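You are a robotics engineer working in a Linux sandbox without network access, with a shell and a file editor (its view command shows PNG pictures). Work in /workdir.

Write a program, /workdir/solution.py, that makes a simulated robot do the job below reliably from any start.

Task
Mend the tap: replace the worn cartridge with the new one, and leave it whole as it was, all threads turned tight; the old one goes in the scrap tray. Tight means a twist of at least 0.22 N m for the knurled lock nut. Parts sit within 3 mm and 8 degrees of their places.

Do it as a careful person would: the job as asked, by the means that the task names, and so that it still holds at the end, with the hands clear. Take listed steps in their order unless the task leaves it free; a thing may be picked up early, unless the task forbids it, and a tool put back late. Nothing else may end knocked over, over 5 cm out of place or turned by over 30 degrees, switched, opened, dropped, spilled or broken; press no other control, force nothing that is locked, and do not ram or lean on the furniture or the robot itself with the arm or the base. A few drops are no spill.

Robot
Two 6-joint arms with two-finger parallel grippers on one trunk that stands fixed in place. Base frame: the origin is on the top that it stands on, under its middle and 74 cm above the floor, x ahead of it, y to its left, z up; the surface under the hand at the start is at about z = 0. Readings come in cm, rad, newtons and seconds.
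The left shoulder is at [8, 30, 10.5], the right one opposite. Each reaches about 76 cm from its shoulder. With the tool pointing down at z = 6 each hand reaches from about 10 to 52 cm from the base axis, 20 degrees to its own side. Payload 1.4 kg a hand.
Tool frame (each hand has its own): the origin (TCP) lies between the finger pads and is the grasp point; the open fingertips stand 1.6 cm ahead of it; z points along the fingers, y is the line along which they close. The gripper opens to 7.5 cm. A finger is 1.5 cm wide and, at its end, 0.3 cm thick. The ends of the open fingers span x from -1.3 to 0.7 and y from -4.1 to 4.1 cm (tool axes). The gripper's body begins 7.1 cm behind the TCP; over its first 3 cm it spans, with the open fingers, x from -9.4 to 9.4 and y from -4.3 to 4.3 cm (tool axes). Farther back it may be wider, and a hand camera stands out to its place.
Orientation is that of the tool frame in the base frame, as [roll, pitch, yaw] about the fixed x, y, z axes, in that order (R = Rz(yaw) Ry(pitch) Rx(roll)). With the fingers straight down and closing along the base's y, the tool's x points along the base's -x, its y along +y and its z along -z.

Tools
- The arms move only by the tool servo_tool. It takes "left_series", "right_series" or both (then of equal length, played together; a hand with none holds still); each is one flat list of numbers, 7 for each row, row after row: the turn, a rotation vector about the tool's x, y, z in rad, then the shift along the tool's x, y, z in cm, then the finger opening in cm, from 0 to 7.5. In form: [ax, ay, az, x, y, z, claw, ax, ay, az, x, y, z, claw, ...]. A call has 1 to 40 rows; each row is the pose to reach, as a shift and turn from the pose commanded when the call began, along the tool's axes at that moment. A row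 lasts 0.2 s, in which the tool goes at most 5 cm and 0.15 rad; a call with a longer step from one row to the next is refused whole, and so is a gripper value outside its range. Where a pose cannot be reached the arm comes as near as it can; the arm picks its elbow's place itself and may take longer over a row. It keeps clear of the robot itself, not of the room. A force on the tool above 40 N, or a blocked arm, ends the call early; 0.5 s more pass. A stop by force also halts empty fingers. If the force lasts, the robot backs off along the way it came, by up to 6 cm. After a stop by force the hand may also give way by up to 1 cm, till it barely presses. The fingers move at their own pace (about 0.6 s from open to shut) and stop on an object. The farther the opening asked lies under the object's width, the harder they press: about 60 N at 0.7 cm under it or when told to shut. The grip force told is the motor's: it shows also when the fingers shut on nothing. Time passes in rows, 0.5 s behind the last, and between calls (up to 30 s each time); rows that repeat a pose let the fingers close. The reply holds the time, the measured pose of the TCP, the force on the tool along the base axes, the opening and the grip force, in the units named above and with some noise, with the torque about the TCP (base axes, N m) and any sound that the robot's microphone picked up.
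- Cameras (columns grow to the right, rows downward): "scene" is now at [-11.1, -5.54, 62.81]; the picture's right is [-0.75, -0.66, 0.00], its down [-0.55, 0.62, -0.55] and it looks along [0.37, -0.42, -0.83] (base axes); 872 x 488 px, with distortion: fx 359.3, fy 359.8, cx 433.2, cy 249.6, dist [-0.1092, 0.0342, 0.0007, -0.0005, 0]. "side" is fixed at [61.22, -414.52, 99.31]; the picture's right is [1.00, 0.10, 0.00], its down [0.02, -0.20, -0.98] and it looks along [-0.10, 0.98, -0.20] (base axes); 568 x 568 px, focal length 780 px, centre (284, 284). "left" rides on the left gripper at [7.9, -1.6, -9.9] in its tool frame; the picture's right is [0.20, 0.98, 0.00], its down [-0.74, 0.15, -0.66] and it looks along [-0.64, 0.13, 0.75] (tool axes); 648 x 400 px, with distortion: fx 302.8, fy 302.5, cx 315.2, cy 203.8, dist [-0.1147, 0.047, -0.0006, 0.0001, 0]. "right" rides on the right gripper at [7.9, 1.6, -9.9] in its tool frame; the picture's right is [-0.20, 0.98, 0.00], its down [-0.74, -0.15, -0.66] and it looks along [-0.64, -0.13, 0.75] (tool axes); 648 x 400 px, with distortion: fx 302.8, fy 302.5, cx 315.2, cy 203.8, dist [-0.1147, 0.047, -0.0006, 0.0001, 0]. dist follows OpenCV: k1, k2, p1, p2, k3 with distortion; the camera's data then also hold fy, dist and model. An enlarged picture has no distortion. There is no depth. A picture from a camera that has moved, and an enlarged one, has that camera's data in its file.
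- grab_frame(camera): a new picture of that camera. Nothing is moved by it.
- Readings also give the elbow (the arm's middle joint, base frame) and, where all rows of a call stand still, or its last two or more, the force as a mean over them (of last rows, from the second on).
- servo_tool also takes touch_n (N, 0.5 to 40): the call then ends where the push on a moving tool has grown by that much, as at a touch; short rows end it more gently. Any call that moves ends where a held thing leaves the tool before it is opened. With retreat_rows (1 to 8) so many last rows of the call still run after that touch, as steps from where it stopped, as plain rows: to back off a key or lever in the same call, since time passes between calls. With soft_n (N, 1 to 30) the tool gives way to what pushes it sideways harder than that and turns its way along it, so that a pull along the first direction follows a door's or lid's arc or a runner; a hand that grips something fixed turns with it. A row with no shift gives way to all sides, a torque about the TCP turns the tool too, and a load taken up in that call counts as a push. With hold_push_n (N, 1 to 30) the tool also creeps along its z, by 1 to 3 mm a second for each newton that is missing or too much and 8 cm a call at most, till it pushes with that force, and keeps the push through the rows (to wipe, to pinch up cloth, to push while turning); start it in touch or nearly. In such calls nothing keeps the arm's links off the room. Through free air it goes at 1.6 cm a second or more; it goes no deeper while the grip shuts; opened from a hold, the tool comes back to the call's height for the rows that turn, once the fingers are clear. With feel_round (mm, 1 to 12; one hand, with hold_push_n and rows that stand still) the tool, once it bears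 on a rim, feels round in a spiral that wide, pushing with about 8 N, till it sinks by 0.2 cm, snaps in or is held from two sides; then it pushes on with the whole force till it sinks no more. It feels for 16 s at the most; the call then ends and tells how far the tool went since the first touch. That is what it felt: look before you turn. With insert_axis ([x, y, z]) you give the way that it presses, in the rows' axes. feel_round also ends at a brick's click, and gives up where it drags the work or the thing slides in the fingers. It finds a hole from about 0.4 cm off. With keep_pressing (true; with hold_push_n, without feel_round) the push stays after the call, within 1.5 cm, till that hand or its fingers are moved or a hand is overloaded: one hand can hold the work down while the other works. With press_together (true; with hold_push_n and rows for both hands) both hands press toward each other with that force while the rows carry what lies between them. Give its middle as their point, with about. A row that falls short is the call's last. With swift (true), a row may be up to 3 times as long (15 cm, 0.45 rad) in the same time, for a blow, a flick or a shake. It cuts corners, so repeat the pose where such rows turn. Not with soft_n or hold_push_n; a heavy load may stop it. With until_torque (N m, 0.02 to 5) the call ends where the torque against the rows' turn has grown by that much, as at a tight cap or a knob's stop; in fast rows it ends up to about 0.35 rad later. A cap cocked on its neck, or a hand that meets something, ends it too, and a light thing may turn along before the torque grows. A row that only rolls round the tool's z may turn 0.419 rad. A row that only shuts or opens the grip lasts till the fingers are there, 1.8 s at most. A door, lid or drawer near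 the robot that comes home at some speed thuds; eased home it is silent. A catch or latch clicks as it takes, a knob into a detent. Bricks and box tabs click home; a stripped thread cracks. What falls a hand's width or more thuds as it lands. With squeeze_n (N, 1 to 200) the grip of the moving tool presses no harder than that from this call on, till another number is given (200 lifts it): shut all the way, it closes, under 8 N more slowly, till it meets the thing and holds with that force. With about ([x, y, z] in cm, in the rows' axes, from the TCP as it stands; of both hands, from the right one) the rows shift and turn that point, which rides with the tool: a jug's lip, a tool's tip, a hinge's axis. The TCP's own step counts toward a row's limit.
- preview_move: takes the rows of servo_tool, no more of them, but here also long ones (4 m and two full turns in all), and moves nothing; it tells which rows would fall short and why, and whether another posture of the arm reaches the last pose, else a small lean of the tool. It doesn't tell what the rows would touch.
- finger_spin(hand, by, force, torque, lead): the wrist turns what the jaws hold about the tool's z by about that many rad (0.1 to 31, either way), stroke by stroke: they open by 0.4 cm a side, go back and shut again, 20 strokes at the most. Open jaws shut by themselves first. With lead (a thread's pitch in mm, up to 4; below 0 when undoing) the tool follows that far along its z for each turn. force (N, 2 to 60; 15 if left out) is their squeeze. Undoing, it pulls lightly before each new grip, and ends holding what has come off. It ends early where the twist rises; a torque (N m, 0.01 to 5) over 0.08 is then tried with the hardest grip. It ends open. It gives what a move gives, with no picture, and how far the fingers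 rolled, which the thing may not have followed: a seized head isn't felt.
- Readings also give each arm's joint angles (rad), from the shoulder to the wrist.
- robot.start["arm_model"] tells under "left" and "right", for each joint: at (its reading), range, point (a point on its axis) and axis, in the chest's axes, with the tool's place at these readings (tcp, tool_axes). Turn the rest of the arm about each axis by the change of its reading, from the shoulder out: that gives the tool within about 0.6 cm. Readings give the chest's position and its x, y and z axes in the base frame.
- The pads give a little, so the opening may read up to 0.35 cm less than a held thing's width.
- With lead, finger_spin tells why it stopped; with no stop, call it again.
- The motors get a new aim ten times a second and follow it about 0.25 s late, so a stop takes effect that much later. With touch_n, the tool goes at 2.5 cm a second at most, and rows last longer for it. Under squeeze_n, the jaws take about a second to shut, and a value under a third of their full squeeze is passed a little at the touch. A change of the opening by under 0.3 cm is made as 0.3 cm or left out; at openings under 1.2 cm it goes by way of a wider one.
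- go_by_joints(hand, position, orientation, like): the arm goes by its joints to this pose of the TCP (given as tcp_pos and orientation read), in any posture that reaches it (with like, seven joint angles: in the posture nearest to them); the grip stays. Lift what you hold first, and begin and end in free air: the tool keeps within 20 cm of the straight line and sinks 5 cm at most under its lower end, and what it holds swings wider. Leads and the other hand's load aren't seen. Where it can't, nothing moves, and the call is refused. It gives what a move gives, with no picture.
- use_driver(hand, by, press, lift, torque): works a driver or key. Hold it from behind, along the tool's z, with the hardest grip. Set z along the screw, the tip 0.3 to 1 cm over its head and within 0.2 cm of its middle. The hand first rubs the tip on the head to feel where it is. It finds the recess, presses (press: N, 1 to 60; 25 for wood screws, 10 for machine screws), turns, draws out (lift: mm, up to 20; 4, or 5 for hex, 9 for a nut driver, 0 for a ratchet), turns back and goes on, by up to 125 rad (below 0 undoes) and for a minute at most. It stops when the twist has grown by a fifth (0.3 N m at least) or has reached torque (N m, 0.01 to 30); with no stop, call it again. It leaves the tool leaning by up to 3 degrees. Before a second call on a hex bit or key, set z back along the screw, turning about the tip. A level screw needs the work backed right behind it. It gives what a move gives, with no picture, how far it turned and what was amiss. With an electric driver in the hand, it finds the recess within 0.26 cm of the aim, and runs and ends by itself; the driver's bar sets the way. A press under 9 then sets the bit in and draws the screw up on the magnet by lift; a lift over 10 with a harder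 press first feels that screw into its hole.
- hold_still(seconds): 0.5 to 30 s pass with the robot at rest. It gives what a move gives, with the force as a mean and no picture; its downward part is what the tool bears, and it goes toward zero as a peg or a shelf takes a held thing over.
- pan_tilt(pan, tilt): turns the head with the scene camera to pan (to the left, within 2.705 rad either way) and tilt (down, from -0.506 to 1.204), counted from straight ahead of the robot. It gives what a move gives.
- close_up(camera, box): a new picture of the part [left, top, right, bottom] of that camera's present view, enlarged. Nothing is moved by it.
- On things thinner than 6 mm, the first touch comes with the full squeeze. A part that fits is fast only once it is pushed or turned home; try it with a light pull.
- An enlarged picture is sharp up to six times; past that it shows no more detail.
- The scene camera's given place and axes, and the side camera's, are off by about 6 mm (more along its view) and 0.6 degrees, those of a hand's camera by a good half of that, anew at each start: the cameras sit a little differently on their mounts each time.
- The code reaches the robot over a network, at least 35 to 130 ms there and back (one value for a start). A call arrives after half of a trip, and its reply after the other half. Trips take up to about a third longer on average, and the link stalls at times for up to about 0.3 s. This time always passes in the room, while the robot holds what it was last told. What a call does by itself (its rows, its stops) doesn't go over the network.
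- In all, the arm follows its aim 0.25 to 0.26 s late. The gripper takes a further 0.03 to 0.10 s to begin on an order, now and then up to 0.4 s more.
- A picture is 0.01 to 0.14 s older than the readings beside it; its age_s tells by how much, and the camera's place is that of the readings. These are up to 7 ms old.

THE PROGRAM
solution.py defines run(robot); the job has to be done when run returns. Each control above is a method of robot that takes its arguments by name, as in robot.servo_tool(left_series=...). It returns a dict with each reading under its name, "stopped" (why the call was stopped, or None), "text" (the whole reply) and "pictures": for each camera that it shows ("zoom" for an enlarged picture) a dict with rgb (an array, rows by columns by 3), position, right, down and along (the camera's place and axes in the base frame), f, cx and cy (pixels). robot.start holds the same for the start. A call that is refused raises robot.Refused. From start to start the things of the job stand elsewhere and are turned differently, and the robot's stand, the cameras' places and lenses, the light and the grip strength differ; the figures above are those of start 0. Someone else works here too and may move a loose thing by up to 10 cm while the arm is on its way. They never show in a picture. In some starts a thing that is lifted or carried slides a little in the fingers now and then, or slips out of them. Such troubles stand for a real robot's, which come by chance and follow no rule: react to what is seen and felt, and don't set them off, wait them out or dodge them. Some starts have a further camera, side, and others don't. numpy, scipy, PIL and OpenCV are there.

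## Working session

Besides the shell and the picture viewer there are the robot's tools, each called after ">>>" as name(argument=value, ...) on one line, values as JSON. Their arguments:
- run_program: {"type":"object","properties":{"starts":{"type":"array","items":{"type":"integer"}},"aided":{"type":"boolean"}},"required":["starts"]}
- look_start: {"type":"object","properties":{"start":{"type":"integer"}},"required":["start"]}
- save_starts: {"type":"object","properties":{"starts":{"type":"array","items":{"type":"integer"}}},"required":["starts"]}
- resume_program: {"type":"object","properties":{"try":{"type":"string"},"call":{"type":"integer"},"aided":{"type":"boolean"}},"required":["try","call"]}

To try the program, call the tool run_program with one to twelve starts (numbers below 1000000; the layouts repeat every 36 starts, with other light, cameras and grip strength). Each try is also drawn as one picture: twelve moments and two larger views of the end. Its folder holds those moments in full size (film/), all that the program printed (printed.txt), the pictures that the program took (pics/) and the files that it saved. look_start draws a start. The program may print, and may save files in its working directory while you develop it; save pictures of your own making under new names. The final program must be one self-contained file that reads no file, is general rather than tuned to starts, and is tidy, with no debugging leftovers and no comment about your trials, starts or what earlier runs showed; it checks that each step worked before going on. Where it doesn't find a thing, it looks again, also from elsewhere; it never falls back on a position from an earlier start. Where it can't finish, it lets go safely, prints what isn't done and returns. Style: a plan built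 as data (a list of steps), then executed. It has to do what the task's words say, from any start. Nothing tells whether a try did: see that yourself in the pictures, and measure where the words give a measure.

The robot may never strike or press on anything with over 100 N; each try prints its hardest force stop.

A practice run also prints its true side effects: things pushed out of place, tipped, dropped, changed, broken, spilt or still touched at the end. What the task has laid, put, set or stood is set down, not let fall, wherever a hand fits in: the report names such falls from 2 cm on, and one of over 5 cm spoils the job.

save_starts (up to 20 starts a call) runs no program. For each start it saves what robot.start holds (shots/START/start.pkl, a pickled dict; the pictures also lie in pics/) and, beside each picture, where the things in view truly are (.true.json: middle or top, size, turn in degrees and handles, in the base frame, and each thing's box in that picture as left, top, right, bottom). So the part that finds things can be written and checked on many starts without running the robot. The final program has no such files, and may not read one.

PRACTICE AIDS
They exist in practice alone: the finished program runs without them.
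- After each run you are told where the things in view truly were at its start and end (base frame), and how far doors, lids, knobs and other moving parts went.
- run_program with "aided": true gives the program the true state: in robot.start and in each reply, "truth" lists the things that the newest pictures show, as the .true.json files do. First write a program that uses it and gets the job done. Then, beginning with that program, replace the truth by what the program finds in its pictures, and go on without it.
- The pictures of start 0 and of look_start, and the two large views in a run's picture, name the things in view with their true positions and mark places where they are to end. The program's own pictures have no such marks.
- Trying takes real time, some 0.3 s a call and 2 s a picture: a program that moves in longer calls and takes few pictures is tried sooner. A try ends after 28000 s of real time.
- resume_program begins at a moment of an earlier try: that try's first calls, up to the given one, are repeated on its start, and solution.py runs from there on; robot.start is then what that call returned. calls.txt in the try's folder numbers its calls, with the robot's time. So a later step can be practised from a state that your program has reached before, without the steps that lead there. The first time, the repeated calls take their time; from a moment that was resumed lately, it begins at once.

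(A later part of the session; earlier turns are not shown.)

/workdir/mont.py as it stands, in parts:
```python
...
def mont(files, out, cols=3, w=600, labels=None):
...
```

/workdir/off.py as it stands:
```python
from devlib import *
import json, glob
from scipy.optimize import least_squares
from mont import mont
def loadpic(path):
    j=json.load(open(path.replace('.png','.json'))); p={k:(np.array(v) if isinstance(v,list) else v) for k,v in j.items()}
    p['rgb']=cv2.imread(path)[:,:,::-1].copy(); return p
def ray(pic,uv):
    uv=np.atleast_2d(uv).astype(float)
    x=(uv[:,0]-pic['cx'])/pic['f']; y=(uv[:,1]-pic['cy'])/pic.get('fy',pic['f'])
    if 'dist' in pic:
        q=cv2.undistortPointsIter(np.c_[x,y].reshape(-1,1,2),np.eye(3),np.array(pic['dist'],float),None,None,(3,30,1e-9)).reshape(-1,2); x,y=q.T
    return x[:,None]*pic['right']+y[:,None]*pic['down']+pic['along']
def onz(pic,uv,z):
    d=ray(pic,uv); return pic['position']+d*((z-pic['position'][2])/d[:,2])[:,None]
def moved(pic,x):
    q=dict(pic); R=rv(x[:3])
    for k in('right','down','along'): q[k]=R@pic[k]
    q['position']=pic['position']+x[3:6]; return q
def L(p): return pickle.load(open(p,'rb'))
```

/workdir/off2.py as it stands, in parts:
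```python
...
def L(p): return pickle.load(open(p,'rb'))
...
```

```bash
cd /workdir; ls; wc -l src/*.py *.py; cat src/a_geom.py
```

```text
ba.py
deveye.py
devlib.py
exp.py
kin.py
last.sh
mk.sh
mont.py
off.py
off2.py
pics
runs
shots
shots.py
solution.py
src
start0
summ.py
t1.py
view
  251 src/a_geom.py
   92 ba.py
  114 deveye.py
   47 devlib.py
   25 exp.py
   34 kin.py
   15 mont.py
   20 off.py
   14 off2.py
    5 shots.py
  186 solution.py
   14 summ.py
   28 t1.py
  845 total
import copy

import cv2
import numpy as np
from scipy.optimize import least_squares
from scipy.spatial.transform import Rotation

UP = np.array([0.0, 0.0, 1.0])


# ---------------------------------------------------------------- poses

def rot(vector):
    return cv2.Rodrigues(np.asarray(vector, float))[0]


def rotvec(matrix):
    return Rotation.from_matrix(matrix).as_rotvec()


def unit(v):
    return v / np.maximum(np.linalg.norm(v, axis=-1, keepdims=True), 1e-12)


def wrap(angle, period=2 * np.pi):
    return (angle + period / 2) % period - period / 2


def turn_between(a, b):
    """The shortest rotation that takes direction a to direction b."""
    axis = np.cross(a, b)
    return rot(unit(axis) * np.arctan2(np.linalg.norm(axis), a @ b))


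class Pose:
    """A rigid placement: rotation R and position p (cm)."""

    def __init__(self, R=None, p=(0, 0, 0)):
        self.R = np.eye(3) if R is None else np.array(R, float)
        self.p = np.array(p, float)

    def __matmul__(self, other):
        if isinstance(other, Pose):
            return Pose(self.R @ other.R, self.R @ other.p + self.p)
        return np.asarray(other, float) @ self.R.T + self.p

    def inv(self):
        return Pose(self.R.T, -self.R.T @ self.p)

    def shifted(self, by):
        return Pose(self.R, self.p + by)

    def nudged(self, twist):
        """Turned about its own origin by twist[:3] and shifted by twist[3:], in the outer axes."""
        return Pose(rot(twist[:3]) @ self.R, self.p + twist[3:])

    def twist_to(self, other):
        return np.r_[rotvec(other.R @ self.R.T), other.p - self.p]

    @property
    def yaw(self):
        return np.arctan2(-self.R[0, 1], self.R[1, 1])

    @property
    def tilt(self):
        return np.arccos(np.clip(self.R[2, 2], -1, 1))


def upright(yaw, p=(0, 0, 0)):
    return Pose(rot(yaw * UP), p)


def pointing_down(yaw, p):
    return Pose(rot(yaw * UP) @ np.diag([-1.0, 1.0, -1.0]), p)


# ---------------------------------------------------------------- shapes

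class Solid:
    """A shape as sampled edges, each with the normals of its two faces."""

    def __init__(self):
        self.edges = np.zeros((0, 13))
        self.tests = []

    def _add(self, point, tangent, normal_a, normal_b, crease):
        columns = np.broadcast_arrays(point, tangent, normal_a, normal_b)
        rows = np.concatenate(columns, axis=-1).reshape(-1, 12)
        self.edges = np.vstack([self.edges, np.c_[rows, np.full(len(rows), crease)]])

    def lathe(self, profile, creases=()):
        """Adds a turned body; profile is its counter-clockwise outline as (radius, height)."""
        profile = np.array(profile, float)
        step = np.roll(profile, -1, axis=0) - profile
        normals = unit(np.c_[step[:, 1], -step[:, 0]])
        angles = np.arange(72) * np.pi / 36

        def swept(rz, turn=0.0):
            a = angles + turn
            return np.c_[rz[0] * np.cos(a), rz[0] * np.sin(a), np.full(len(a), rz[1])]

        for i, corner in enumerate(profile):
            convex = step[i - 1, 0] * step[i, 1] - step[i - 1, 1] * step[i, 0] > 0
            if corner[0] > 0 and (convex or i in creases):
                self._add(swept(corner), swept((1, 0), np.pi / 2),
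                          swept(normals[i - 1]), swept(normals[i]), i in creases)
            length = np.linalg.norm(step[i])
            if normals[i, 0] > 0.1 and length > 0.4:
                for t in np.linspace(0, 1, int(length / 0.15) + 2)[1:-1]:
                    self._add(swept(corner + t * step[i]), swept(step[i] / length),
                              swept(normals[i], -np.pi / 72), swept(normals[i], np.pi / 72), False)

        def inside(points):
            r, z = np.hypot(points[..., 0], points[..., 1]), points[..., 2]
            odd = np.zeros(r.shape, bool)
            for (r0, z0), (dr, dz) in zip(profile, step):
                if dz:
                    t = (z - z0) / dz
                    odd ^= (t >= 0) & (t < 1) & (r < r0 + t * dr)
            return odd

        self.tests.append(inside)
        return self

    def box(self, place, half, creases=False, spacing=0.12):
        half = np.array(half, float)
        for k in range(3):
            i, j = (k + 1) % 3, (k + 2) % 3
            along = np.linspace(-half[k], half[k], int(2 * half[k] / spacing) + 3)[1:-1]
            for a, b in ((1, 1), (1, -1), (-1, 1), (-1, -1)):
                points = np.zeros((len(along), 3))
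                points[:, k], points[:, i], points[:, j] = along, a * half[i], b * half[j]
                self._add(place @ points, place.R[:, k], a * place.R[:, i], b * place.R[:, j], creases)
        self.tests.append(lambda points: np.all(np.abs(place.inv() @ points) < half, axis=-1))
        return self

    def inside(self, points):
        return np.any([test(points) for test in self.tests], axis=0)

    def hides(self, points, eye, reach=9.0):
        """Which of the points the solid hides from the eye (both in its own frame)."""
        steps = np.arange(0.08, reach, 0.12)
        return self.inside(points[:, None] + steps[:, None] * unit(eye - points)[:, None]).any(axis=1)

    def outline(self, eye):
        """Points and tangents of the edges that show from the eye."""
        point, tangent, normal_a, normal_b = np.split(self.edges[:, :12], 4, axis=1)
        front_a, front_b = (np.sum(n * (eye - point), axis=1) > 0 for n in (normal_a, normal_b))
        shown = np.flatnonzero((front_a != front_b) | (front_a & front_b & (self.edges[:, 12] > 0)))
        lifted = point[shown] + 0.02 * unit(normal_a[shown] + normal_b[shown])
        shown = shown[~self.hides(lifted, eye)]
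        return point[shown], tangent[shown]


# ---------------------------------------------------------------- pictures

class Shot:
    """A picture with its camera model; pose places the camera (x right, y down, z along)."""

    def __init__(self, picture, gain=1.0):
        self.image = picture["rgb"].astype(np.float32) * np.float32(gain)
        self.size = np.array(self.image.shape[1::-1])
        self.focal = np.array([picture["f"], picture.get("fy", picture["f"])])
        self.centre = np.array([picture["cx"], picture["cy"]]) - 0.5
        self.dist = np.array(picture.get("dist", np.zeros(5)), float)
        axes = np.column_stack([picture[k] for k in ("right", "down", "along")])
        self.pose = Pose(Rotation.from_matrix(axes).as_matrix(), picture["position"])

    def placed(self, pose):
        moved = copy.copy(self)
        moved.pose = pose
        return moved

    def project(self, points):
        local = (np.asarray(points, float) - self.pose.p) @ self.pose.R
        depth = np.maximum(local[..., 2], 1e-3)
        x, y = np.clip(local[..., 0] / depth, -9, 9), np.clip(local[..., 1] / depth, -9, 9)
        k1, k2, p1, p2, k3 = self.dist
        r2 = x * x + y * y
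        radial = 1 + r2 * (k1 + r2 * (k2 + r2 * k3))
        return np.stack([x * radial + 2 * p1 * x * y + p2 * (r2 + 2 * x * x),
                         y * radial + p1 * (r2 + 2 * y * y) + 2 * p2 * x * y], -1) * self.focal + self.centre

    def rays(self, pixels):
        flat = (np.asarray(pixels, float).reshape(-1, 1, 2) - self.centre) / self.focal
        flat = cv2.undistortPointsIter(flat, np.eye(3), self.dist, None, None, (3, 30, 1e-9)).reshape(-1, 2)
        return unit(np.c_[flat, np.ones(len(flat))] @ self.pose.R.T)

    def at_height(self, pixels, z):
        rays = self.rays(pixels)
        return self.pose.p + rays * ((z - self.pose.p[2]) / rays[:, 2])[:, None]

    def within(self, pixels, margin=0):
        return np.all((pixels >= margin) & (pixels <= self.size - 1 - margin), axis=-1)

    def scale_at(self, point):
        """Pixels per cm at a point."""
        return self.focal[0] / max((point - self.pose.p) @ self.pose.R[:, 2], 1.0)

    def normals(self, points, tangents):
        pixels = self.project(points)
        along = unit(self.project(points + 0.01 * tangents) - pixels)
        return pixels, np.stack([along[..., 1], -along[..., 0]], -1)


def sample(image, pixels):
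    grid = pixels.reshape(len(pixels), -1, 2).astype(np.float32)
    values = cv2.remap(image, grid[..., 0], grid[..., 1], cv2.INTER_LINEAR, borderMode=cv2.BORDER_REPLICATE)
    return values.reshape(pixels.shape[:-1] + image.shape[2:])


def profiles(image, pixels, normals, offsets):
    """The image along each normal, averaged over three neighbouring lines."""
    sideways = np.stack([-normals[:, 1], normals[:, 0]], -1)
    lines = pixels[:, None] + offsets[:, None] * normals[:, None]
    return sum(sample(image, lines + k * sideways[:, None]) for k in (-1, 0, 1)) / 3


def nearest_edges(image, pixels, normals, width):
    """Offset along each normal to the most likely edge, and how clear that edge is (0 to 1)."""
    reach = int(4 * width) + 4
    offsets = 0.5 * np.arange(-reach, reach + 1)
    values = profiles(image, pixels, normals, offsets).reshape(len(pixels), len(offsets), -1)
    slope = np.linalg.norm(values[:, 4:] - values[:, :-4], axis=2)
    left, mid, right = slope[:, :-2], slope[:, 1:-1], slope[:, 2:]
    offsets = offsets[3:-3]
    clear = np.where((mid >= left) & (mid > right), mid ** 2 / (mid ** 2 + 14.0 ** 2), 0)
    best = np.arange(len(pixels)), np.argmax(clear * np.exp(-0.5 * (offsets / width) ** 2), axis=1)
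    bend = np.minimum(left[best] + right[best] - 2 * mid[best], -1e-6)
    return offsets[best[1]] + np.clip(0.25 * (left[best] - right[best]) / bend, -0.5, 0.5), clear[best]


def solve_pose(shot, pose, points, targets, normals, weights, prior, scale):
    """Moves pose so that its points project onto the lines through targets (robustly).

    prior is (pose, axes, spreads): the spreads of turn and shift along those axes.
    Returns the pose, its information matrix and the misses in pixels."""
    anchor, axes, spreads = prior
    stiff = np.kron(np.eye(2), axes.T) / np.asarray(spreads, float)[:, None]
    for _ in range(5):
        world = pose @ points
        pixels = shot.project(world)
        miss = np.sum((targets - pixels) * normals, axis=1)
        slope = np.stack([np.sum((shot.project(world + 1e-3 * e) - pixels) * normals, axis=1)
                          for e in np.eye(3)], 1) * 1e3
        jacobian = np.c_[np.cross(world - pose.p, slope), slope]
        w = weights / (1 + (miss / scale) ** 2) / (3 * scale) ** 2
        information = jacobian.T @ (w[:, None] * jacobian) + stiff.T @ stiff
        pull = jacobian.T @ (w * miss) + stiff.T @ stiff @ pose.twist_to(anchor)
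        pose = pose.nudged(np.linalg.solve(information, pull))
    return pose, information, miss
```

```bash
cd /workdir; cat devlib.py deveye.py kin.py off2.py; cat mk.sh last.sh; ls runs
```

```text
import numpy as np, pickle, cv2, time
from scipy.spatial.transform import Rotation as Rot
np.set_printoptions(precision=2,suppress=True,linewidth=200)
def rv(v): return Rot.from_rotvec(v).as_matrix()
def logR(R): return Rot.from_matrix(R).as_rotvec()
def Rz(a): return rv([0,0,a])
def down(yaw): return Rz(yaw)@np.diag([-1.,1,-1])
LOG=[]
class Dev:
    def __init__(s,robot):
        s.robot=robot; s.last=robot.start; s.cmd={}; s.claw={}; s.n=0
        for h in ('left','right'):
            s.cmd[h]=s.pose(h); s.claw[h]=min(7.5,s.last[h+'_gripper_width']+0.02)
    def pose(s,h): return Rot.from_euler('xyz',s.last[h+'_orientation']).as_matrix(), np.array(s.last[h+'_tcp_pos'])
    def call(s,name,**kw):
        r=getattr(s.robot,name)(**kw); s.n+=1
        if 'right_tcp_pos' in r: s.last=r
        LOG.append((s.n,name,kw,{k:(v if k!='pictures' else {c:{a:b for a,b in p.items() if a!='rgb'} for c,p in v.items()}) for k,v in r.items()},{h:s.cmd[h] for h in s.cmd}))
        return r
    def save(s): pickle.dump(LOG,open('log.pkl','wb'))
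    def move(s,h,R=None,p=None,claw=None,step=2.5,astep=0.12,hold=0,show=True,**kw):
        R0,p0=s.cmd[h]; R=R0 if R is None else R; p=p0 if p is None else np.array(p,float)
        if claw is not None: s.claw[h]=claw
        w=logR(R0.T@R); d=R0.T@(p-p0)
        n=int(max(1,np.ceil(np.linalg.norm(w)/astep),np.ceil(np.linalg.norm(d)/step)))
        rows=[np.r_[w*min(i,n)/n,d*min(i,n)/n,s.claw[h]] for i in range(1,n+1+hold)]
        s.cmd[h]=(R,p)
        r=s.call('servo_tool',**{h+'_series':[float(x) for x in np.ravel(rows)]},**kw)
        if show: s.show(h)
        if any('reach' in k for k in r) or 'now the measured' in (r['stopped'] or ''): s.cmd[h]=s.pose(h)
        return r
    def show(s,h):
        r=s.last; R,p=s.pose(h); Rc,pc=s.cmd[h]
        print(s.n,'p',p,'e',p-pc,'r',np.degrees(logR(R@Rc.T)).round(1),'F',r[h+'_wrist_force'],'T',r[h+'_ft_torque'],'w',r[h+'_gripper_width'],r[h+'_finger_force'],(r['stopped'] or '')[:90])
def project(pic,P):
    P=np.atleast_2d(P)-pic['position']
    x=P@pic['right']/(P@pic['along']); y=P@pic['down']/(P@pic['along'])
    if 'dist' in pic:
        k1,k2,p1,p2,k3=pic['dist']; r2=x*x+y*y; g=1+k1*r2+k2*r2*r2+k3*r2**3
        x,y=x*g+2*p1*x*y+p2*(r2+2*x*x), y*g+p1*(r2+2*y*y)+2*p2*x*y
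    return np.c_[pic['f']*x+pic['cx'],pic.get('fy',pic['f'])*y+pic['cy']]
def shoot(D,cam,tag,box=None):
    if box is None: pic=D.call('grab_frame',camera=cam)['pictures'][cam]
    else: pic=D.call('close_up',camera=cam,box=[float(b) for b in box])['pictures']['zoom']
    rec=dict(pic); rec['read']={k:v for k,v in D.last.items() if k not in('pictures','text')}; rec['cam']=cam; rec['box']=box; rec['cmd']=dict(D.cmd)
    pickle.dump(rec,open(f'shot_{tag}.pkl','wb'))
    return pic
from scipy.optimize import least_squares
def ray(pic,uv):
    uv=np.atleast_2d(uv).astype(float)
    x=(uv[:,0]-pic['cx'])/pic['f']; y=(uv[:,1]-pic['cy'])/pic.get('fy',pic['f'])
    if 'dist' in pic:
        q=cv2.undistortPointsIter(np.c_[x,y].reshape(-1,1,2),np.eye(3),np.array(pic['dist'],float),None,None,(3,30,1e-9)).reshape(-1,2); x,y=q.T
    return x[:,None]*pic['right']+y[:,None]*pic['down']+pic['along']
def onz(pic,uv,z):
    d=ray(pic,uv); return pic['position']+d*((z-pic['position'][2])/d[:,2])[:,None]
def moved(pic,x):
    q=dict(pic); R=rv(x[:3])
    for k in('right','down','along'): q[k]=R@pic[k]
    q['position']=pic['position']+x[3:6]; return q
def sample(img,pts):
    sh=pts.shape[:-1]; p=pts.reshape(1,-1,2).astype(np.float32)
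    return cv2.remap(img,p[...,0],p[...,1],cv2.INTER_LINEAR,borderMode=cv2.BORDER_CONSTANT,borderValue=np.nan).reshape(sh+img.shape[2:])
def dots(pic,kind):
    im=pic['rgb'].astype(np.float32); r,g,b=im[...,0],im[...,1],im[...,2]
    s=(r-g)/(r+g+30) if kind=='red' else (b-r)/(b+r+30)
    m=(s>(0.4 if kind=='red' else 0.38))
    n,lab,st,c=cv2.connectedComponentsWithStats(m.astype(np.uint8))
    out=[]
    for i in range(1,n):
        if 8<st[i,4]<1500:
            mm=cv2.dilate((lab==i).astype(np.uint8),np.ones((5,5)))>0
            d=(r-g) if kind=='red' else (b-r)
            w=np.clip(d/np.median(d[lab==i])*1.6-0.4,0,1)*mm
            ys,xs=np.nonzero(w); out.append([(xs*w[ys,xs]).sum()/w.sum(),(ys*w[ys,xs]).sum()/w.sum()])
    return np.array(out).reshape(-1,2)
def board_edges(g,C):
    # silhouette edges of the box as seen from C
    a,b,h=g[:3]; E=[]
    cs=[(a,b),(-a,b),(-a,-b),(a,-b)]; ns=[(0,1),(-1,0),(0,-1),(1,0)]
    for i in range(4):
        p,q=np.array(cs[i]),np.array(cs[(i+1)%4]); n=np.array(ns[i])
        z=0 if (C[:2]-p)@n>0 else h
        E.append((np.r_[p,z],np.r_[q,z],np.r_[n,0]))
    return E
def measure(pic,g,T,w):
    im=pic['rgb'].astype(np.float32); sig=im[...,0]-im[...,2]
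    out=[]
    for k,(p,q,n) in enumerate(board_edges(g,pic['position']-T)):
        t=np.linspace(.04,.96,int(np.linalg.norm(p-q)*3)); P=p+t[:,None]*(q-p)+T
        u=project(pic,P); tan=project(pic,P+0.01*(q-p))-u; nn=np.c_[tan[:,1],-tan[:,0]]; nn/=np.linalg.norm(nn,axis=1)[:,None]
        nn*=np.sign(((project(pic,P+0.1*n)-u)*nn).sum(1))[:,None]
        s=np.arange(-w-4,w+4.01,.5); pr=sample(sig,u[:,None]+s[None,:,None]*nn[:,None])
        for i in range(len(t)):
            v=pr[i]
            if np.isnan(v).any(): continue
            d=v[:-4]-v[4:]; j=6+np.argmax(d[6:-6]); 
            a_,b_=v[j-4:j-1].mean(),v[j+6:j+9].mean()
            if a_<25 or b_>-8: continue
            seg=v[j-2:j+7]; x=s[j-2]-.25+.5*np.clip((seg-b_)/(a_-b_),-.2,1.2).sum()
            out.append((k,*(u[i]+x*nn[i])))
    return np.array(out).reshape(-1,3)
def dotpts(g): return np.array([[0,g[3],g[4]],[0,-g[3],g[4]],[g[7],g[5],g[6]],[g[7],-g[5],g[6]]])
def resid(pic,g,T,em,dm):
    E=board_edges(g,pic['position']-T); r=[]
    for k,(p,q,n) in enumerate(E):
        m=em[em[:,0]==k]
        if len(m):
            d=ray(pic,m[:,1:]); N=np.cross(p+T-pic['position'],q-p); N/=np.linalg.norm(N); N*=np.sign(N@n)
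            r.append(d@N*pic['f']*.4)
    u=project(pic,dotpts(g)+T)
    for k,uv in dm: r.append((u[k]-uv)*2)
    return np.concatenate(r) if r else np.zeros(0)
def match(pic,g,T,w):
    u=project(pic,dotpts(g)+T); D={'red':dots(pic,'red'),'blue':dots(pic,'blue')}; dm=[]
    for k in range(4):
        c=D['red' if k%2==0 else 'blue']
        if len(c):
            e=np.linalg.norm(c-u[k],axis=1)
            if e.min()<w: dm.append((k,c[e.argmin()]))
    return dm
def fit1(pic,g,T,x=None):
    x=np.zeros(6) if x is None else x
    for w in (20,8,3,2):
        q=moved(pic,x); em=measure(q,g,T,w); dm=match(q,g,T,w*1.5)
        r=least_squares(lambda x:np.r_[resid(moved(pic,x),g,T,em,dm),x[:3]/.1,x[3:]/2],x,loss='cauchy',f_scale=w/8); x=r.x
    return x,em,dm

G=np.array([4.5,10,0.44,7.518,3.332,.8,11.976,0])
class Eye:
    def __init__(s,D,h,T):
        s.D,s.h,s.T=D,h,np.array([T[0],T[1],0.3]); s.x=np.zeros(6); s.Rw=np.eye(3); s.d=np.zeros(3)
    def look(s,tag):
        pic=shoot(s.D,s.h,tag); s.x,em,dm=fit1(pic,G,s.T,s.x)
        R,p=s.D.pose(s.h); s.Rw=rv(s.x[:3]); tt=s.Rw@(p-pic['position'])+pic['position']+s.x[3:]; s.d=tt-p
        print("  look",tag,"true",tt,"tilt",np.degrees((s.Rw@R)[:2,2]))
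    def go(s,R,p,n=1,**kw):
        D,h=s.D,s.h
        r=D.move(h,s.Rw.T@R,np.array(p)-s.d,hold=2,**kw)
        for k in r:
            if 'reach' in k: print('   !!',k,r[k]); D.cmd[h]=D.pose(h)
        return r
def truth(D,*names):
    for o in D.last.get('truth',[]):
        if any(n in o['name'] for n in names) and 'carton' not in o['name']: print('    TRUTH',o['name'],o.get('centre'),o['yaw'],o.get('tilt'),o.get('foot_top_z'))
def extra(r):
    t=[l for l in r["text"].split("\n") if not l.startswith(("left_","right_","time","chest","head","right joints allow","left joints allow","stop"))]
    if t: print("    TEXT",t)
    return
    print('    TEXT',[l for l in r['text'].split('\n') if not l.startswith(('left_','right_','time','chest','head'))])
def setdown(D,h,xy,z,claw,tag,R=None):
    p=D.cmd[h][1]
    r=D.move(h,R,[xy[0],xy[1],p[2]]); extra(r)
    r=D.move(h,p=[xy[0],xy[1],z+1],hold=1); extra(r)
    r=D.move(h,p=[xy[0],xy[1],z-1.],step=.2,touch_n=6); extra(r)
    D.cmd[h]=D.pose(h)
    shoot(D,h,tag+'1')
    D.move(h,claw=claw,hold=3)
    D.move(h,p=D.cmd[h][1]+[0,0,3])
    shoot(D,h,tag+'2',[220,60,420,260])
    D.move(h,p=[xy[0],xy[1],14])
import numpy as np, pickle
from scipy.spatial.transform import Rotation as Rot
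from scipy.optimize import least_squares
class Arm:
    def __init__(s, m, chest):
        idx=[0,1,3,4,5,6]
        s.q0=np.array(m['at'])[idx]; s.rng=np.array(m['range'])[idx]
        s.p=np.array(m['point'])[idx]+chest; s.a=np.array(m['axis'])[idx]; s.a/=np.linalg.norm(s.a,axis=1)[:,None]
        s.tcp=np.array(m['tcp'])+chest; s.R=Rot.from_matrix(np.array(m['tool_axes']).T).as_matrix()
    def fk(s,q,full=False):
        R=np.eye(3); t=np.zeros(3); ps=[];ax=[]
        for i in range(6):
            ps.append(R@s.p[i]+t); ax.append(R@s.a[i])
            Ri=Rot.from_rotvec(s.a[i]*(q[i]-s.q0[i])).as_matrix()
            t=R@(s.p[i]-Ri@s.p[i])+t; R=R@Ri
        if full: return R@s.R, R@s.tcp+t, np.array(ps), np.array(ax)
        return R@s.R, R@s.tcp+t
    def ik(s,R,p,q=None):
        q=s.q0.copy() if q is None else q
        def f(q):
            Rq,pq=s.fk(q); return np.r_[pq-p,20*Rot.from_matrix(Rq@R.T).as_rotvec()]
        r=least_squares(f,np.clip(q,s.rng[:,0]+1e-4,s.rng[:,1]-1e-4),bounds=(s.rng[:,0],s.rng[:,1]))
        return r.x, np.linalg.norm(r.fun)
def down(yaw):
    return Rot.from_euler('z',yaw).as_matrix()@np.diag([-1.,1,-1])
if __name__=='__main__':
    d=pickle.load(open('shots/0/start.pkl','rb'))
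    A=Arm(d['arm_model']['right'],np.array(d['chest position']))
    np.set_printoptions(precision=2,suppress=True)
    for xy in [(23.5,-10),(23.5,-20),(13.5,10),(34,-40),(12,-13),(40,-20)]:
        az=np.arctan2(xy[1]+30,xy[0]-6)
        for dy in [-1.57,-.8,0,.8,1.57]:
            zs=[z for z in range(0,30) if A.ik(down(az+dy),np.r_[xy,z])[1]<0.05]
            print(xy,round(np.degrees(az)),dy,(min(zs),max(zs)) if zs else None, A.ik(down(az+dy),np.r_[xy,10])[0])
import sys, pickle, glob, json, os
import numpy as np, cv2
np.set_printoptions(precision=3,suppress=True,linewidth=200)
for _f in sorted(glob.glob('/workdir/src/*.py')): exec(compile(open(_f).read(),_f,'exec'))
from mont import mont
def L(p): return pickle.load(open(p,'rb'))
def loadpic(path):
    j=json.load(open(path.replace('.png','.json'))); p={k:(np.array(v) if isinstance(v,list) else v) for k,v in j.items()}
    p['rgb']=cv2.imread(path)[:,:,::-1].copy(); return p
def draw(shot,pts=(),k=1,col=(0,255,0),im=None):
    if im is None: im=cv2.resize(np.clip(shot.image[:,:,::-1],0,255).astype(np.uint8),None,fx=k,fy=k,interpolation=cv2.INTER_CUBIC)
    for u in pts:
        if np.all(np.abs(u)<5000): cv2.circle(im,(int(((u[0]+.5)*k-.5)*16),int(((u[1]+.5)*k-.5)*16)),14,col,-1,cv2.LINE_AA,4)
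    return im
cat devlib.py deveye.py exp.py > solution.py
ls -d /workdir/runs/* | tail -1
002_start0
003_start0
004_start0
005_start0
006_start0
007_start0
008_start0
009_start0
010_start1
010_start12
010_start14
010_start18
010_start7
010_start9
011_start0
012_start0
```

```bash
cd /workdir; ls runs/009_start0 runs/012_start0 runs/011_start0 runs/007_start0 runs/005_start0 runs/008_start0 runs/010_start1; cat shots.py mont.py t1.py; python3 -c "
import pickle,json
d=pickle.load(open('shots/0/start.pkl','rb'))
print({k:type(v) for k,v in d.items()})
print(d['arm_model']['right'])
"; cat shots/0/pics/*scene.true.json | head -c 3500
```

```text
runs/005_start0:
calls.txt
film
film.png
log.pkl
pics
printed.txt
shot_a.pkl
shot_b.pkl
shot_c.pkl
shot_c_z.pkl
shot_d.pkl
shot_e.pkl
shot_e_s.pkl
shot_e_z.pkl
shot_f_s.pkl
shot_g.pkl
shot_h.pkl
shot_i.pkl
shot_i_s.pkl
shot_i_z.pkl
solution.py

runs/007_start0:
calls.txt
film
film.png
log.pkl
pics
printed.txt
shot_a.pkl
shot_b.pkl
shot_d.pkl
shot_d_z.pkl
shot_dome1.pkl
shot_dome2.pkl
shot_e.pkl
shot_e_z.pkl
shot_f.pkl
shot_g.pkl
shot_g_z.pkl
shot_h.pkl
shot_h_z.pkl
shot_ring1.pkl
shot_ring2.pkl
solution.py

runs/008_start0:
calls.txt
film
film.png
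log.pkl
pics
printed.txt
shot_a.pkl
shot_b.pkl
shot_e.pkl
shot_f.pkl
shot_g0.pkl
shot_g1.pkl
shot_g2.pkl
shot_h_z.pkl
solution.py

runs/009_start0:
calls.txt
film
film.png
log.pkl
pics
printed.txt
shot_a.pkl
shot_b.pkl
shot_c.pkl
shot_d_z.pkl
shot_e.pkl
shot_f.pkl
shot_f_z.pkl
shot_g.pkl
shot_i.pkl
shot_i_z.pkl
shot_j.pkl
shot_k.pkl
shot_k_z.pkl
shot_nut1.pkl
shot_nut2.pkl
shot_worn1.pkl
shot_worn2.pkl
solution.py

runs/010_start1:
calls.txt
film
film.png
log.pkl
pics
printed.txt
shot_a0.pkl
shot_a1.pkl
shot_a2.pkl
shot_a3.pkl
shot_a4.pkl
shot_a5.pkl
shot_a6.pkl
shot_f2.0.pkl
shot_f4.5.pkl
shot_f7.5.pkl
shot_s0.pkl
shot_s1.pkl
solution.py

runs/011_start0:
calls.txt
film
film.png
pics
printed.txt
shot_a.pkl
shot_car0.pkl
shot_car0z.pkl
shot_car1.pkl
shot_car1z.pkl
shot_car2.pkl
shot_car2z.pkl
shot_car3.pkl
shot_car3z.pkl
shot_car4.pkl
shot_car4z.pkl
shot_car5.pkl
shot_fullleft.pkl
shot_fullright.pkl
shot_seat0.pkl
shot_seat0z.pkl
shot_seat1.pkl
shot_seat1z.pkl
shot_seat2.pkl
shot_seat2z.pkl
shot_seat3.pkl
shot_seat3z.pkl
solution.py

runs/012_start0:
calls.txt
film
film.png
log.pkl
pics
printed.txt
shot_a.pkl
shot_car0.pkl
shot_car0z.pkl
shot_car1.pkl
shot_car1z.pkl
shot_car2.pkl
shot_car2z.pkl
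shot_car3.pkl
shot_car3z.pkl
shot_car4.pkl
shot_car4z.pkl
shot_car5.pkl
shot_car5z.pkl
shot_fullleft.pkl
shot_fullright.pkl
shot_held.pkl
shot_heldz.pkl
shot_scene.pkl
shot_scene2.pkl
shot_under.pkl
shot_underz.pkl
solution.py
import sys,glob,pickle,os
from mont import mont
d=sorted(glob.glob('/workdir/runs/*'))[-1] if sys.argv[1]=='-' else glob.glob(f'/workdir/runs/{sys.argv[1]}*')[0]
tags=sys.argv[4:]
mont([pickle.load(open(f'{d}/shot_{t}.pkl','rb'))['rgb'][:,:,::-1].copy() for t in tags],'/workdir/view/a.png',int(sys.argv[2]),int(sys.argv[3]),tags)
import sys, cv2, numpy as np
def mont(files, out, cols=3, w=600, labels=None):
    ims=[]
    for i,f in enumerate(files):
        im=cv2.imread(f) if isinstance(f,str) else f
        h=int(im.shape[0]*w/im.shape[1]); im=cv2.resize(im,(w,h),interpolation=cv2.INTER_AREA if im.shape[1]>w else cv2.INTER_CUBIC)
        lab=labels[i] if labels else (f[-32:] if isinstance(f,str) else str(i))
        cv2.putText(im,lab,(4,14),0,0.45,(0,0,0),3); cv2.putText(im,lab,(4,14),0,0.45,(0,255,255),1)
        ims.append(im)
    H=max(i.shape[0] for i in ims)
    ims=[np.pad(i,((0,H-i.shape[0]),(0,0),(0,0))) for i in ims]
    while len(ims)%cols: ims.append(np.zeros_like(ims[0]))
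    cv2.imwrite(out,np.vstack([np.hstack(ims[i:i+cols]) for i in range(0,len(ims),cols)]))
if __name__=='__main__':
    mont(sys.argv[4:], sys.argv[1], int(sys.argv[2]), int(sys.argv[3]))
from off import *
from kin import Arm
import ba
G=np.array([4.5,10,0.44,7.518,3.332,.8,11.976,0])
def wb(p):
    im=p['rgb'].astype(np.float32); lum=im.mean(2)
    m=(lum>50)&(im[...,2]>im[...,0]*1.02); t=np.median(im[m],axis=0)
    q=dict(p); q['rgb']=np.clip(im*np.array([100,128,150])/t,0,255).astype(np.uint8); return q,t
for s,T,h in [(1,(23.5,-10),'right'),(7,(23.5,-20),'right'),(18,(13.5,10),'left'),(9,(23.5,-10),'right'),(12,(23.5,-10),'right'),(14,(23.5,-20),'right')]:
    st=L(f'shots/{s}/start.pkl'); A=Arm(st['arm_model'][h],np.array(st['chest position'])); T=np.r_[T,.3]
    obs=[];x=None
    for k in range(7):
        p,t=wb(L(f'runs/010_start{s}/shot_a{k}.pkl')); x,em,dm=ba.fit1(p,G,T,x)
        q=np.array(p['read'][h+'_joint angles'])[[0,1,3,4,5,6]]
        R=Rot.from_euler('xyz',p['read'][h+'_orientation']).as_matrix(); tcp=np.array(p['read'][h+'_tcp_pos'])
        obs.append((q,R,tcp,p['position'],x))
    print(s,'table',t,'fk err',np.abs([A.fk(o[0])[1]-o[2] for o in obs]).max(0))
    def f(v):
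        r=[]
        for q,R,tcp,c,x in obs:
            R0,p0=A.fk(q); R1,p1=A.fk(q+v[:6]); dR=R1@R0.T
            cam=dR@(c+R@v[9:12]-p0)+p1+v[12:15]; Rc=dR@rv(R@v[6:9])
            r+= [np.degrees(logR(Rc@rv(x[:3]).T))/.1,(cam-c-x[3:])/.05]
        return np.concatenate(r+[v[:6]/.05,v[6:9]/.006,v[9:12]/.3,v[12:15]/.3])
    r=least_squares(f,np.zeros(15)); e=r.fun[:42].reshape(7,6)*[.1,.1,.1,.05,.05,.05]
    print('   dq',np.degrees(r.x[:6]),'mount',np.degrees(r.x[6:9]),r.x[9:12],'base',r.x[12:],'rms',e.std(0))
ims=[L(f'runs/010_start{s}/shot_f{c}.pkl')['rgb'][:,:,::-1].copy() for s in (1,18) for c in (7.5,4.5,2.0)]
mont(ims,'view/a.png',3,648)
{'stopped': <class 'NoneType'>, 'text': <class 'str'>, 'time': <class 'float'>, 'left_tcp_pos': <class 'list'>, 'left_orientation': <class 'list'>, 'left_wrist_force': <class 'list'>, 'left_ft_torque': <class 'list'>, 'left_gripper_width': <class 'float'>, 'left_finger_force': <class 'float'>, 'left_joint angles': <class 'list'>, 'left_elbow': <class 'list'>, 'right_tcp_pos': <class 'list'>, 'right_orientation': <class 'list'>, 'right_wrist_force': <class 'list'>, 'right_ft_torque': <class 'list'>, 'right_gripper_width': <class 'float'>, 'right_finger_force': <class 'float'>, 'right_joint angles': <class 'list'>, 'right_elbow': <class 'list'>, 'chest position': <class 'list'>, 'chest axes': <class 'list'>, 'head pan, tilt': <class 'list'>, 'pictures': <class 'dict'>, 'arm_model': <class 'dict'>}
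{'at': [0.00419, 0.43389, 0.0, 1.2713, 1.4296, 1.56207, 0.01082], 'range': [[-2.58309, 3.01942], [-1.53589, 2.05949], [0.0, 0.0], [0.03491, 3.05433], [-1.53589, 1.53589], [0.03491, 3.10669], [-2.05949, 2.05949]], 'point': [[6.0, -30.0, -4.09], [8.0, -29.99, 0.0], [8.0, -29.99, 0.0], [19.1, -29.94, 23.96], [44.18, -29.84, 26.62], [48.18, -29.83, 19.25], [44.26, -29.81, 15.69]], 'axis': [[0.0, 0.0, 1.0], [-0.0041, 1.0, 0.0], [0.0, 0.0, 0.0], [-0.0041, 1.0, 0.0], [-0.0041, 1.0, 0.0], [-1.0, -0.0041, -0.0067], [0.0067, 0.0088, -0.9999]], 'slides': [False, False, False, False, False, False, False], 'tcp': [39.94, -29.67, 2.56], 'tool_axes': [[-1.0, 0.0068, -0.0066], [0.0067, 0.9999, 0.0089], [0.0067, 0.0088, -0.9999]]}
{"time_s": 0.0, "things": [{"name": "new cartridge", "centre": [33.4, -18.2, 3.8], "size": [4.1, 3.5, 7.6], "yaw": 48.0, "tilt": 0, "foot_top_z": [0.0, 7.6], "box": [293, 237, 317, 268]}, {"name": "chrome dome cover", "centre": [23.5, -10.0, 7.5], "size": [5.6, 5.6, 3.3], "yaw": -90.0, "tilt": 0, "foot_top_z": [5.8, 9.1], "box": [277, 285, 313, 320]}, {"name": "tap lever", "centre": [19.9, -10.0, 11.3], "size": [4.2, 11.4, 3.8], "yaw": -90.0, "tilt": 0, "foot_top_z": [9.3, 13.2], "box": [272, 277, 324, 327]}, {"name": "scrap tray", "top": [28.3, -34.1, 0.4], "size": [12.0, 10.0], "yaw": -109.0}, {"name": "scrap tray", "centre": [28.3, -34.1, 1.4], "size": [13.0, 11.0, 2.8], "yaw": -109.0, "tilt": 0, "foot_top_z": [0.0, 2.8], "box": [343, 195, 405, 256]}, {"name": "shower head carton", "centre": [50.0, 42.0, 4.0], "size": [14.0, 27.0, 8.0], "yaw": -99.0, "tilt": 0, "foot_top_z": [0.0, 8.0], "box": [-30, 340, 19, 509]}, {"name": "cartridge carton", "centre": [58.0, -41.0, 4.8], "size": [6.0, 5.0, 9.5], "yaw": -99.0, "tilt": 0, "foot_top_z": [0.0, 9.5], "box": [304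, 111, 327, 161]}, {"name": "leaflet", "centre": [53.1, 3.1, 13.3], "size": [42.0, 19.3, 26.5], "yaw": -79.0, "tilt": 0, "foot_top_z": [0.0, 26.5], "box": [-21, 95, 276, 390]}, {"name": "shower hose carton", "centre": [52.0, -62.0, 3.0], "size": [17.0, 20.0, 6.0], "yaw": -99.0, "tilt": 0, "foot_top_z": [0.0, 6.0], "box": [364, 87, 441, 140]}]}
```

View /workdir/start0/pics/000_scene.png

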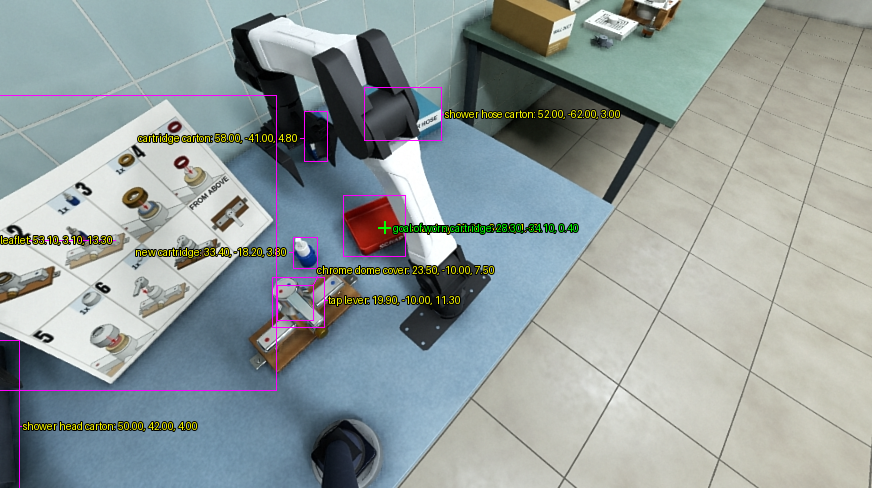

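```bash
cd /workdir; python3 - <<'E'
from off2 import *
f=[('005_start0','c'),('005_start0','e'),('007_start0','d'),('007_start0','g'),('009_start0','c'),('009_start0','i'),('009_start0','k'),('009_start0','nut1'),('012_start0','held')]
mont([L(f'runs/{r}/shot_{t}.pkl')['rgb'][:,:,::-1].copy() for r,t in f],'view/a.png',3,648,[r+t for r,t in f])
f=[('005_start0','c_z'),('005_start0','e_z'),('007_start0','d_z'),('007_start0','e_z'),('007_start0','g_z'),('007_start0','h_z'),('009_start0','d_z'),('009_start0','f_z'),('009_start0','i_z'),('009_start0','k_z'),('012_start0','heldz'),('012_start0','car2z')]
mont([L(f'runs/{r}/shot_{t}.pkl')['rgb'][:,:,::-1].copy() for r,t in f],'view/b.png',4,480,[r+t for r,t in f])
E
```

```text
(no output)
```

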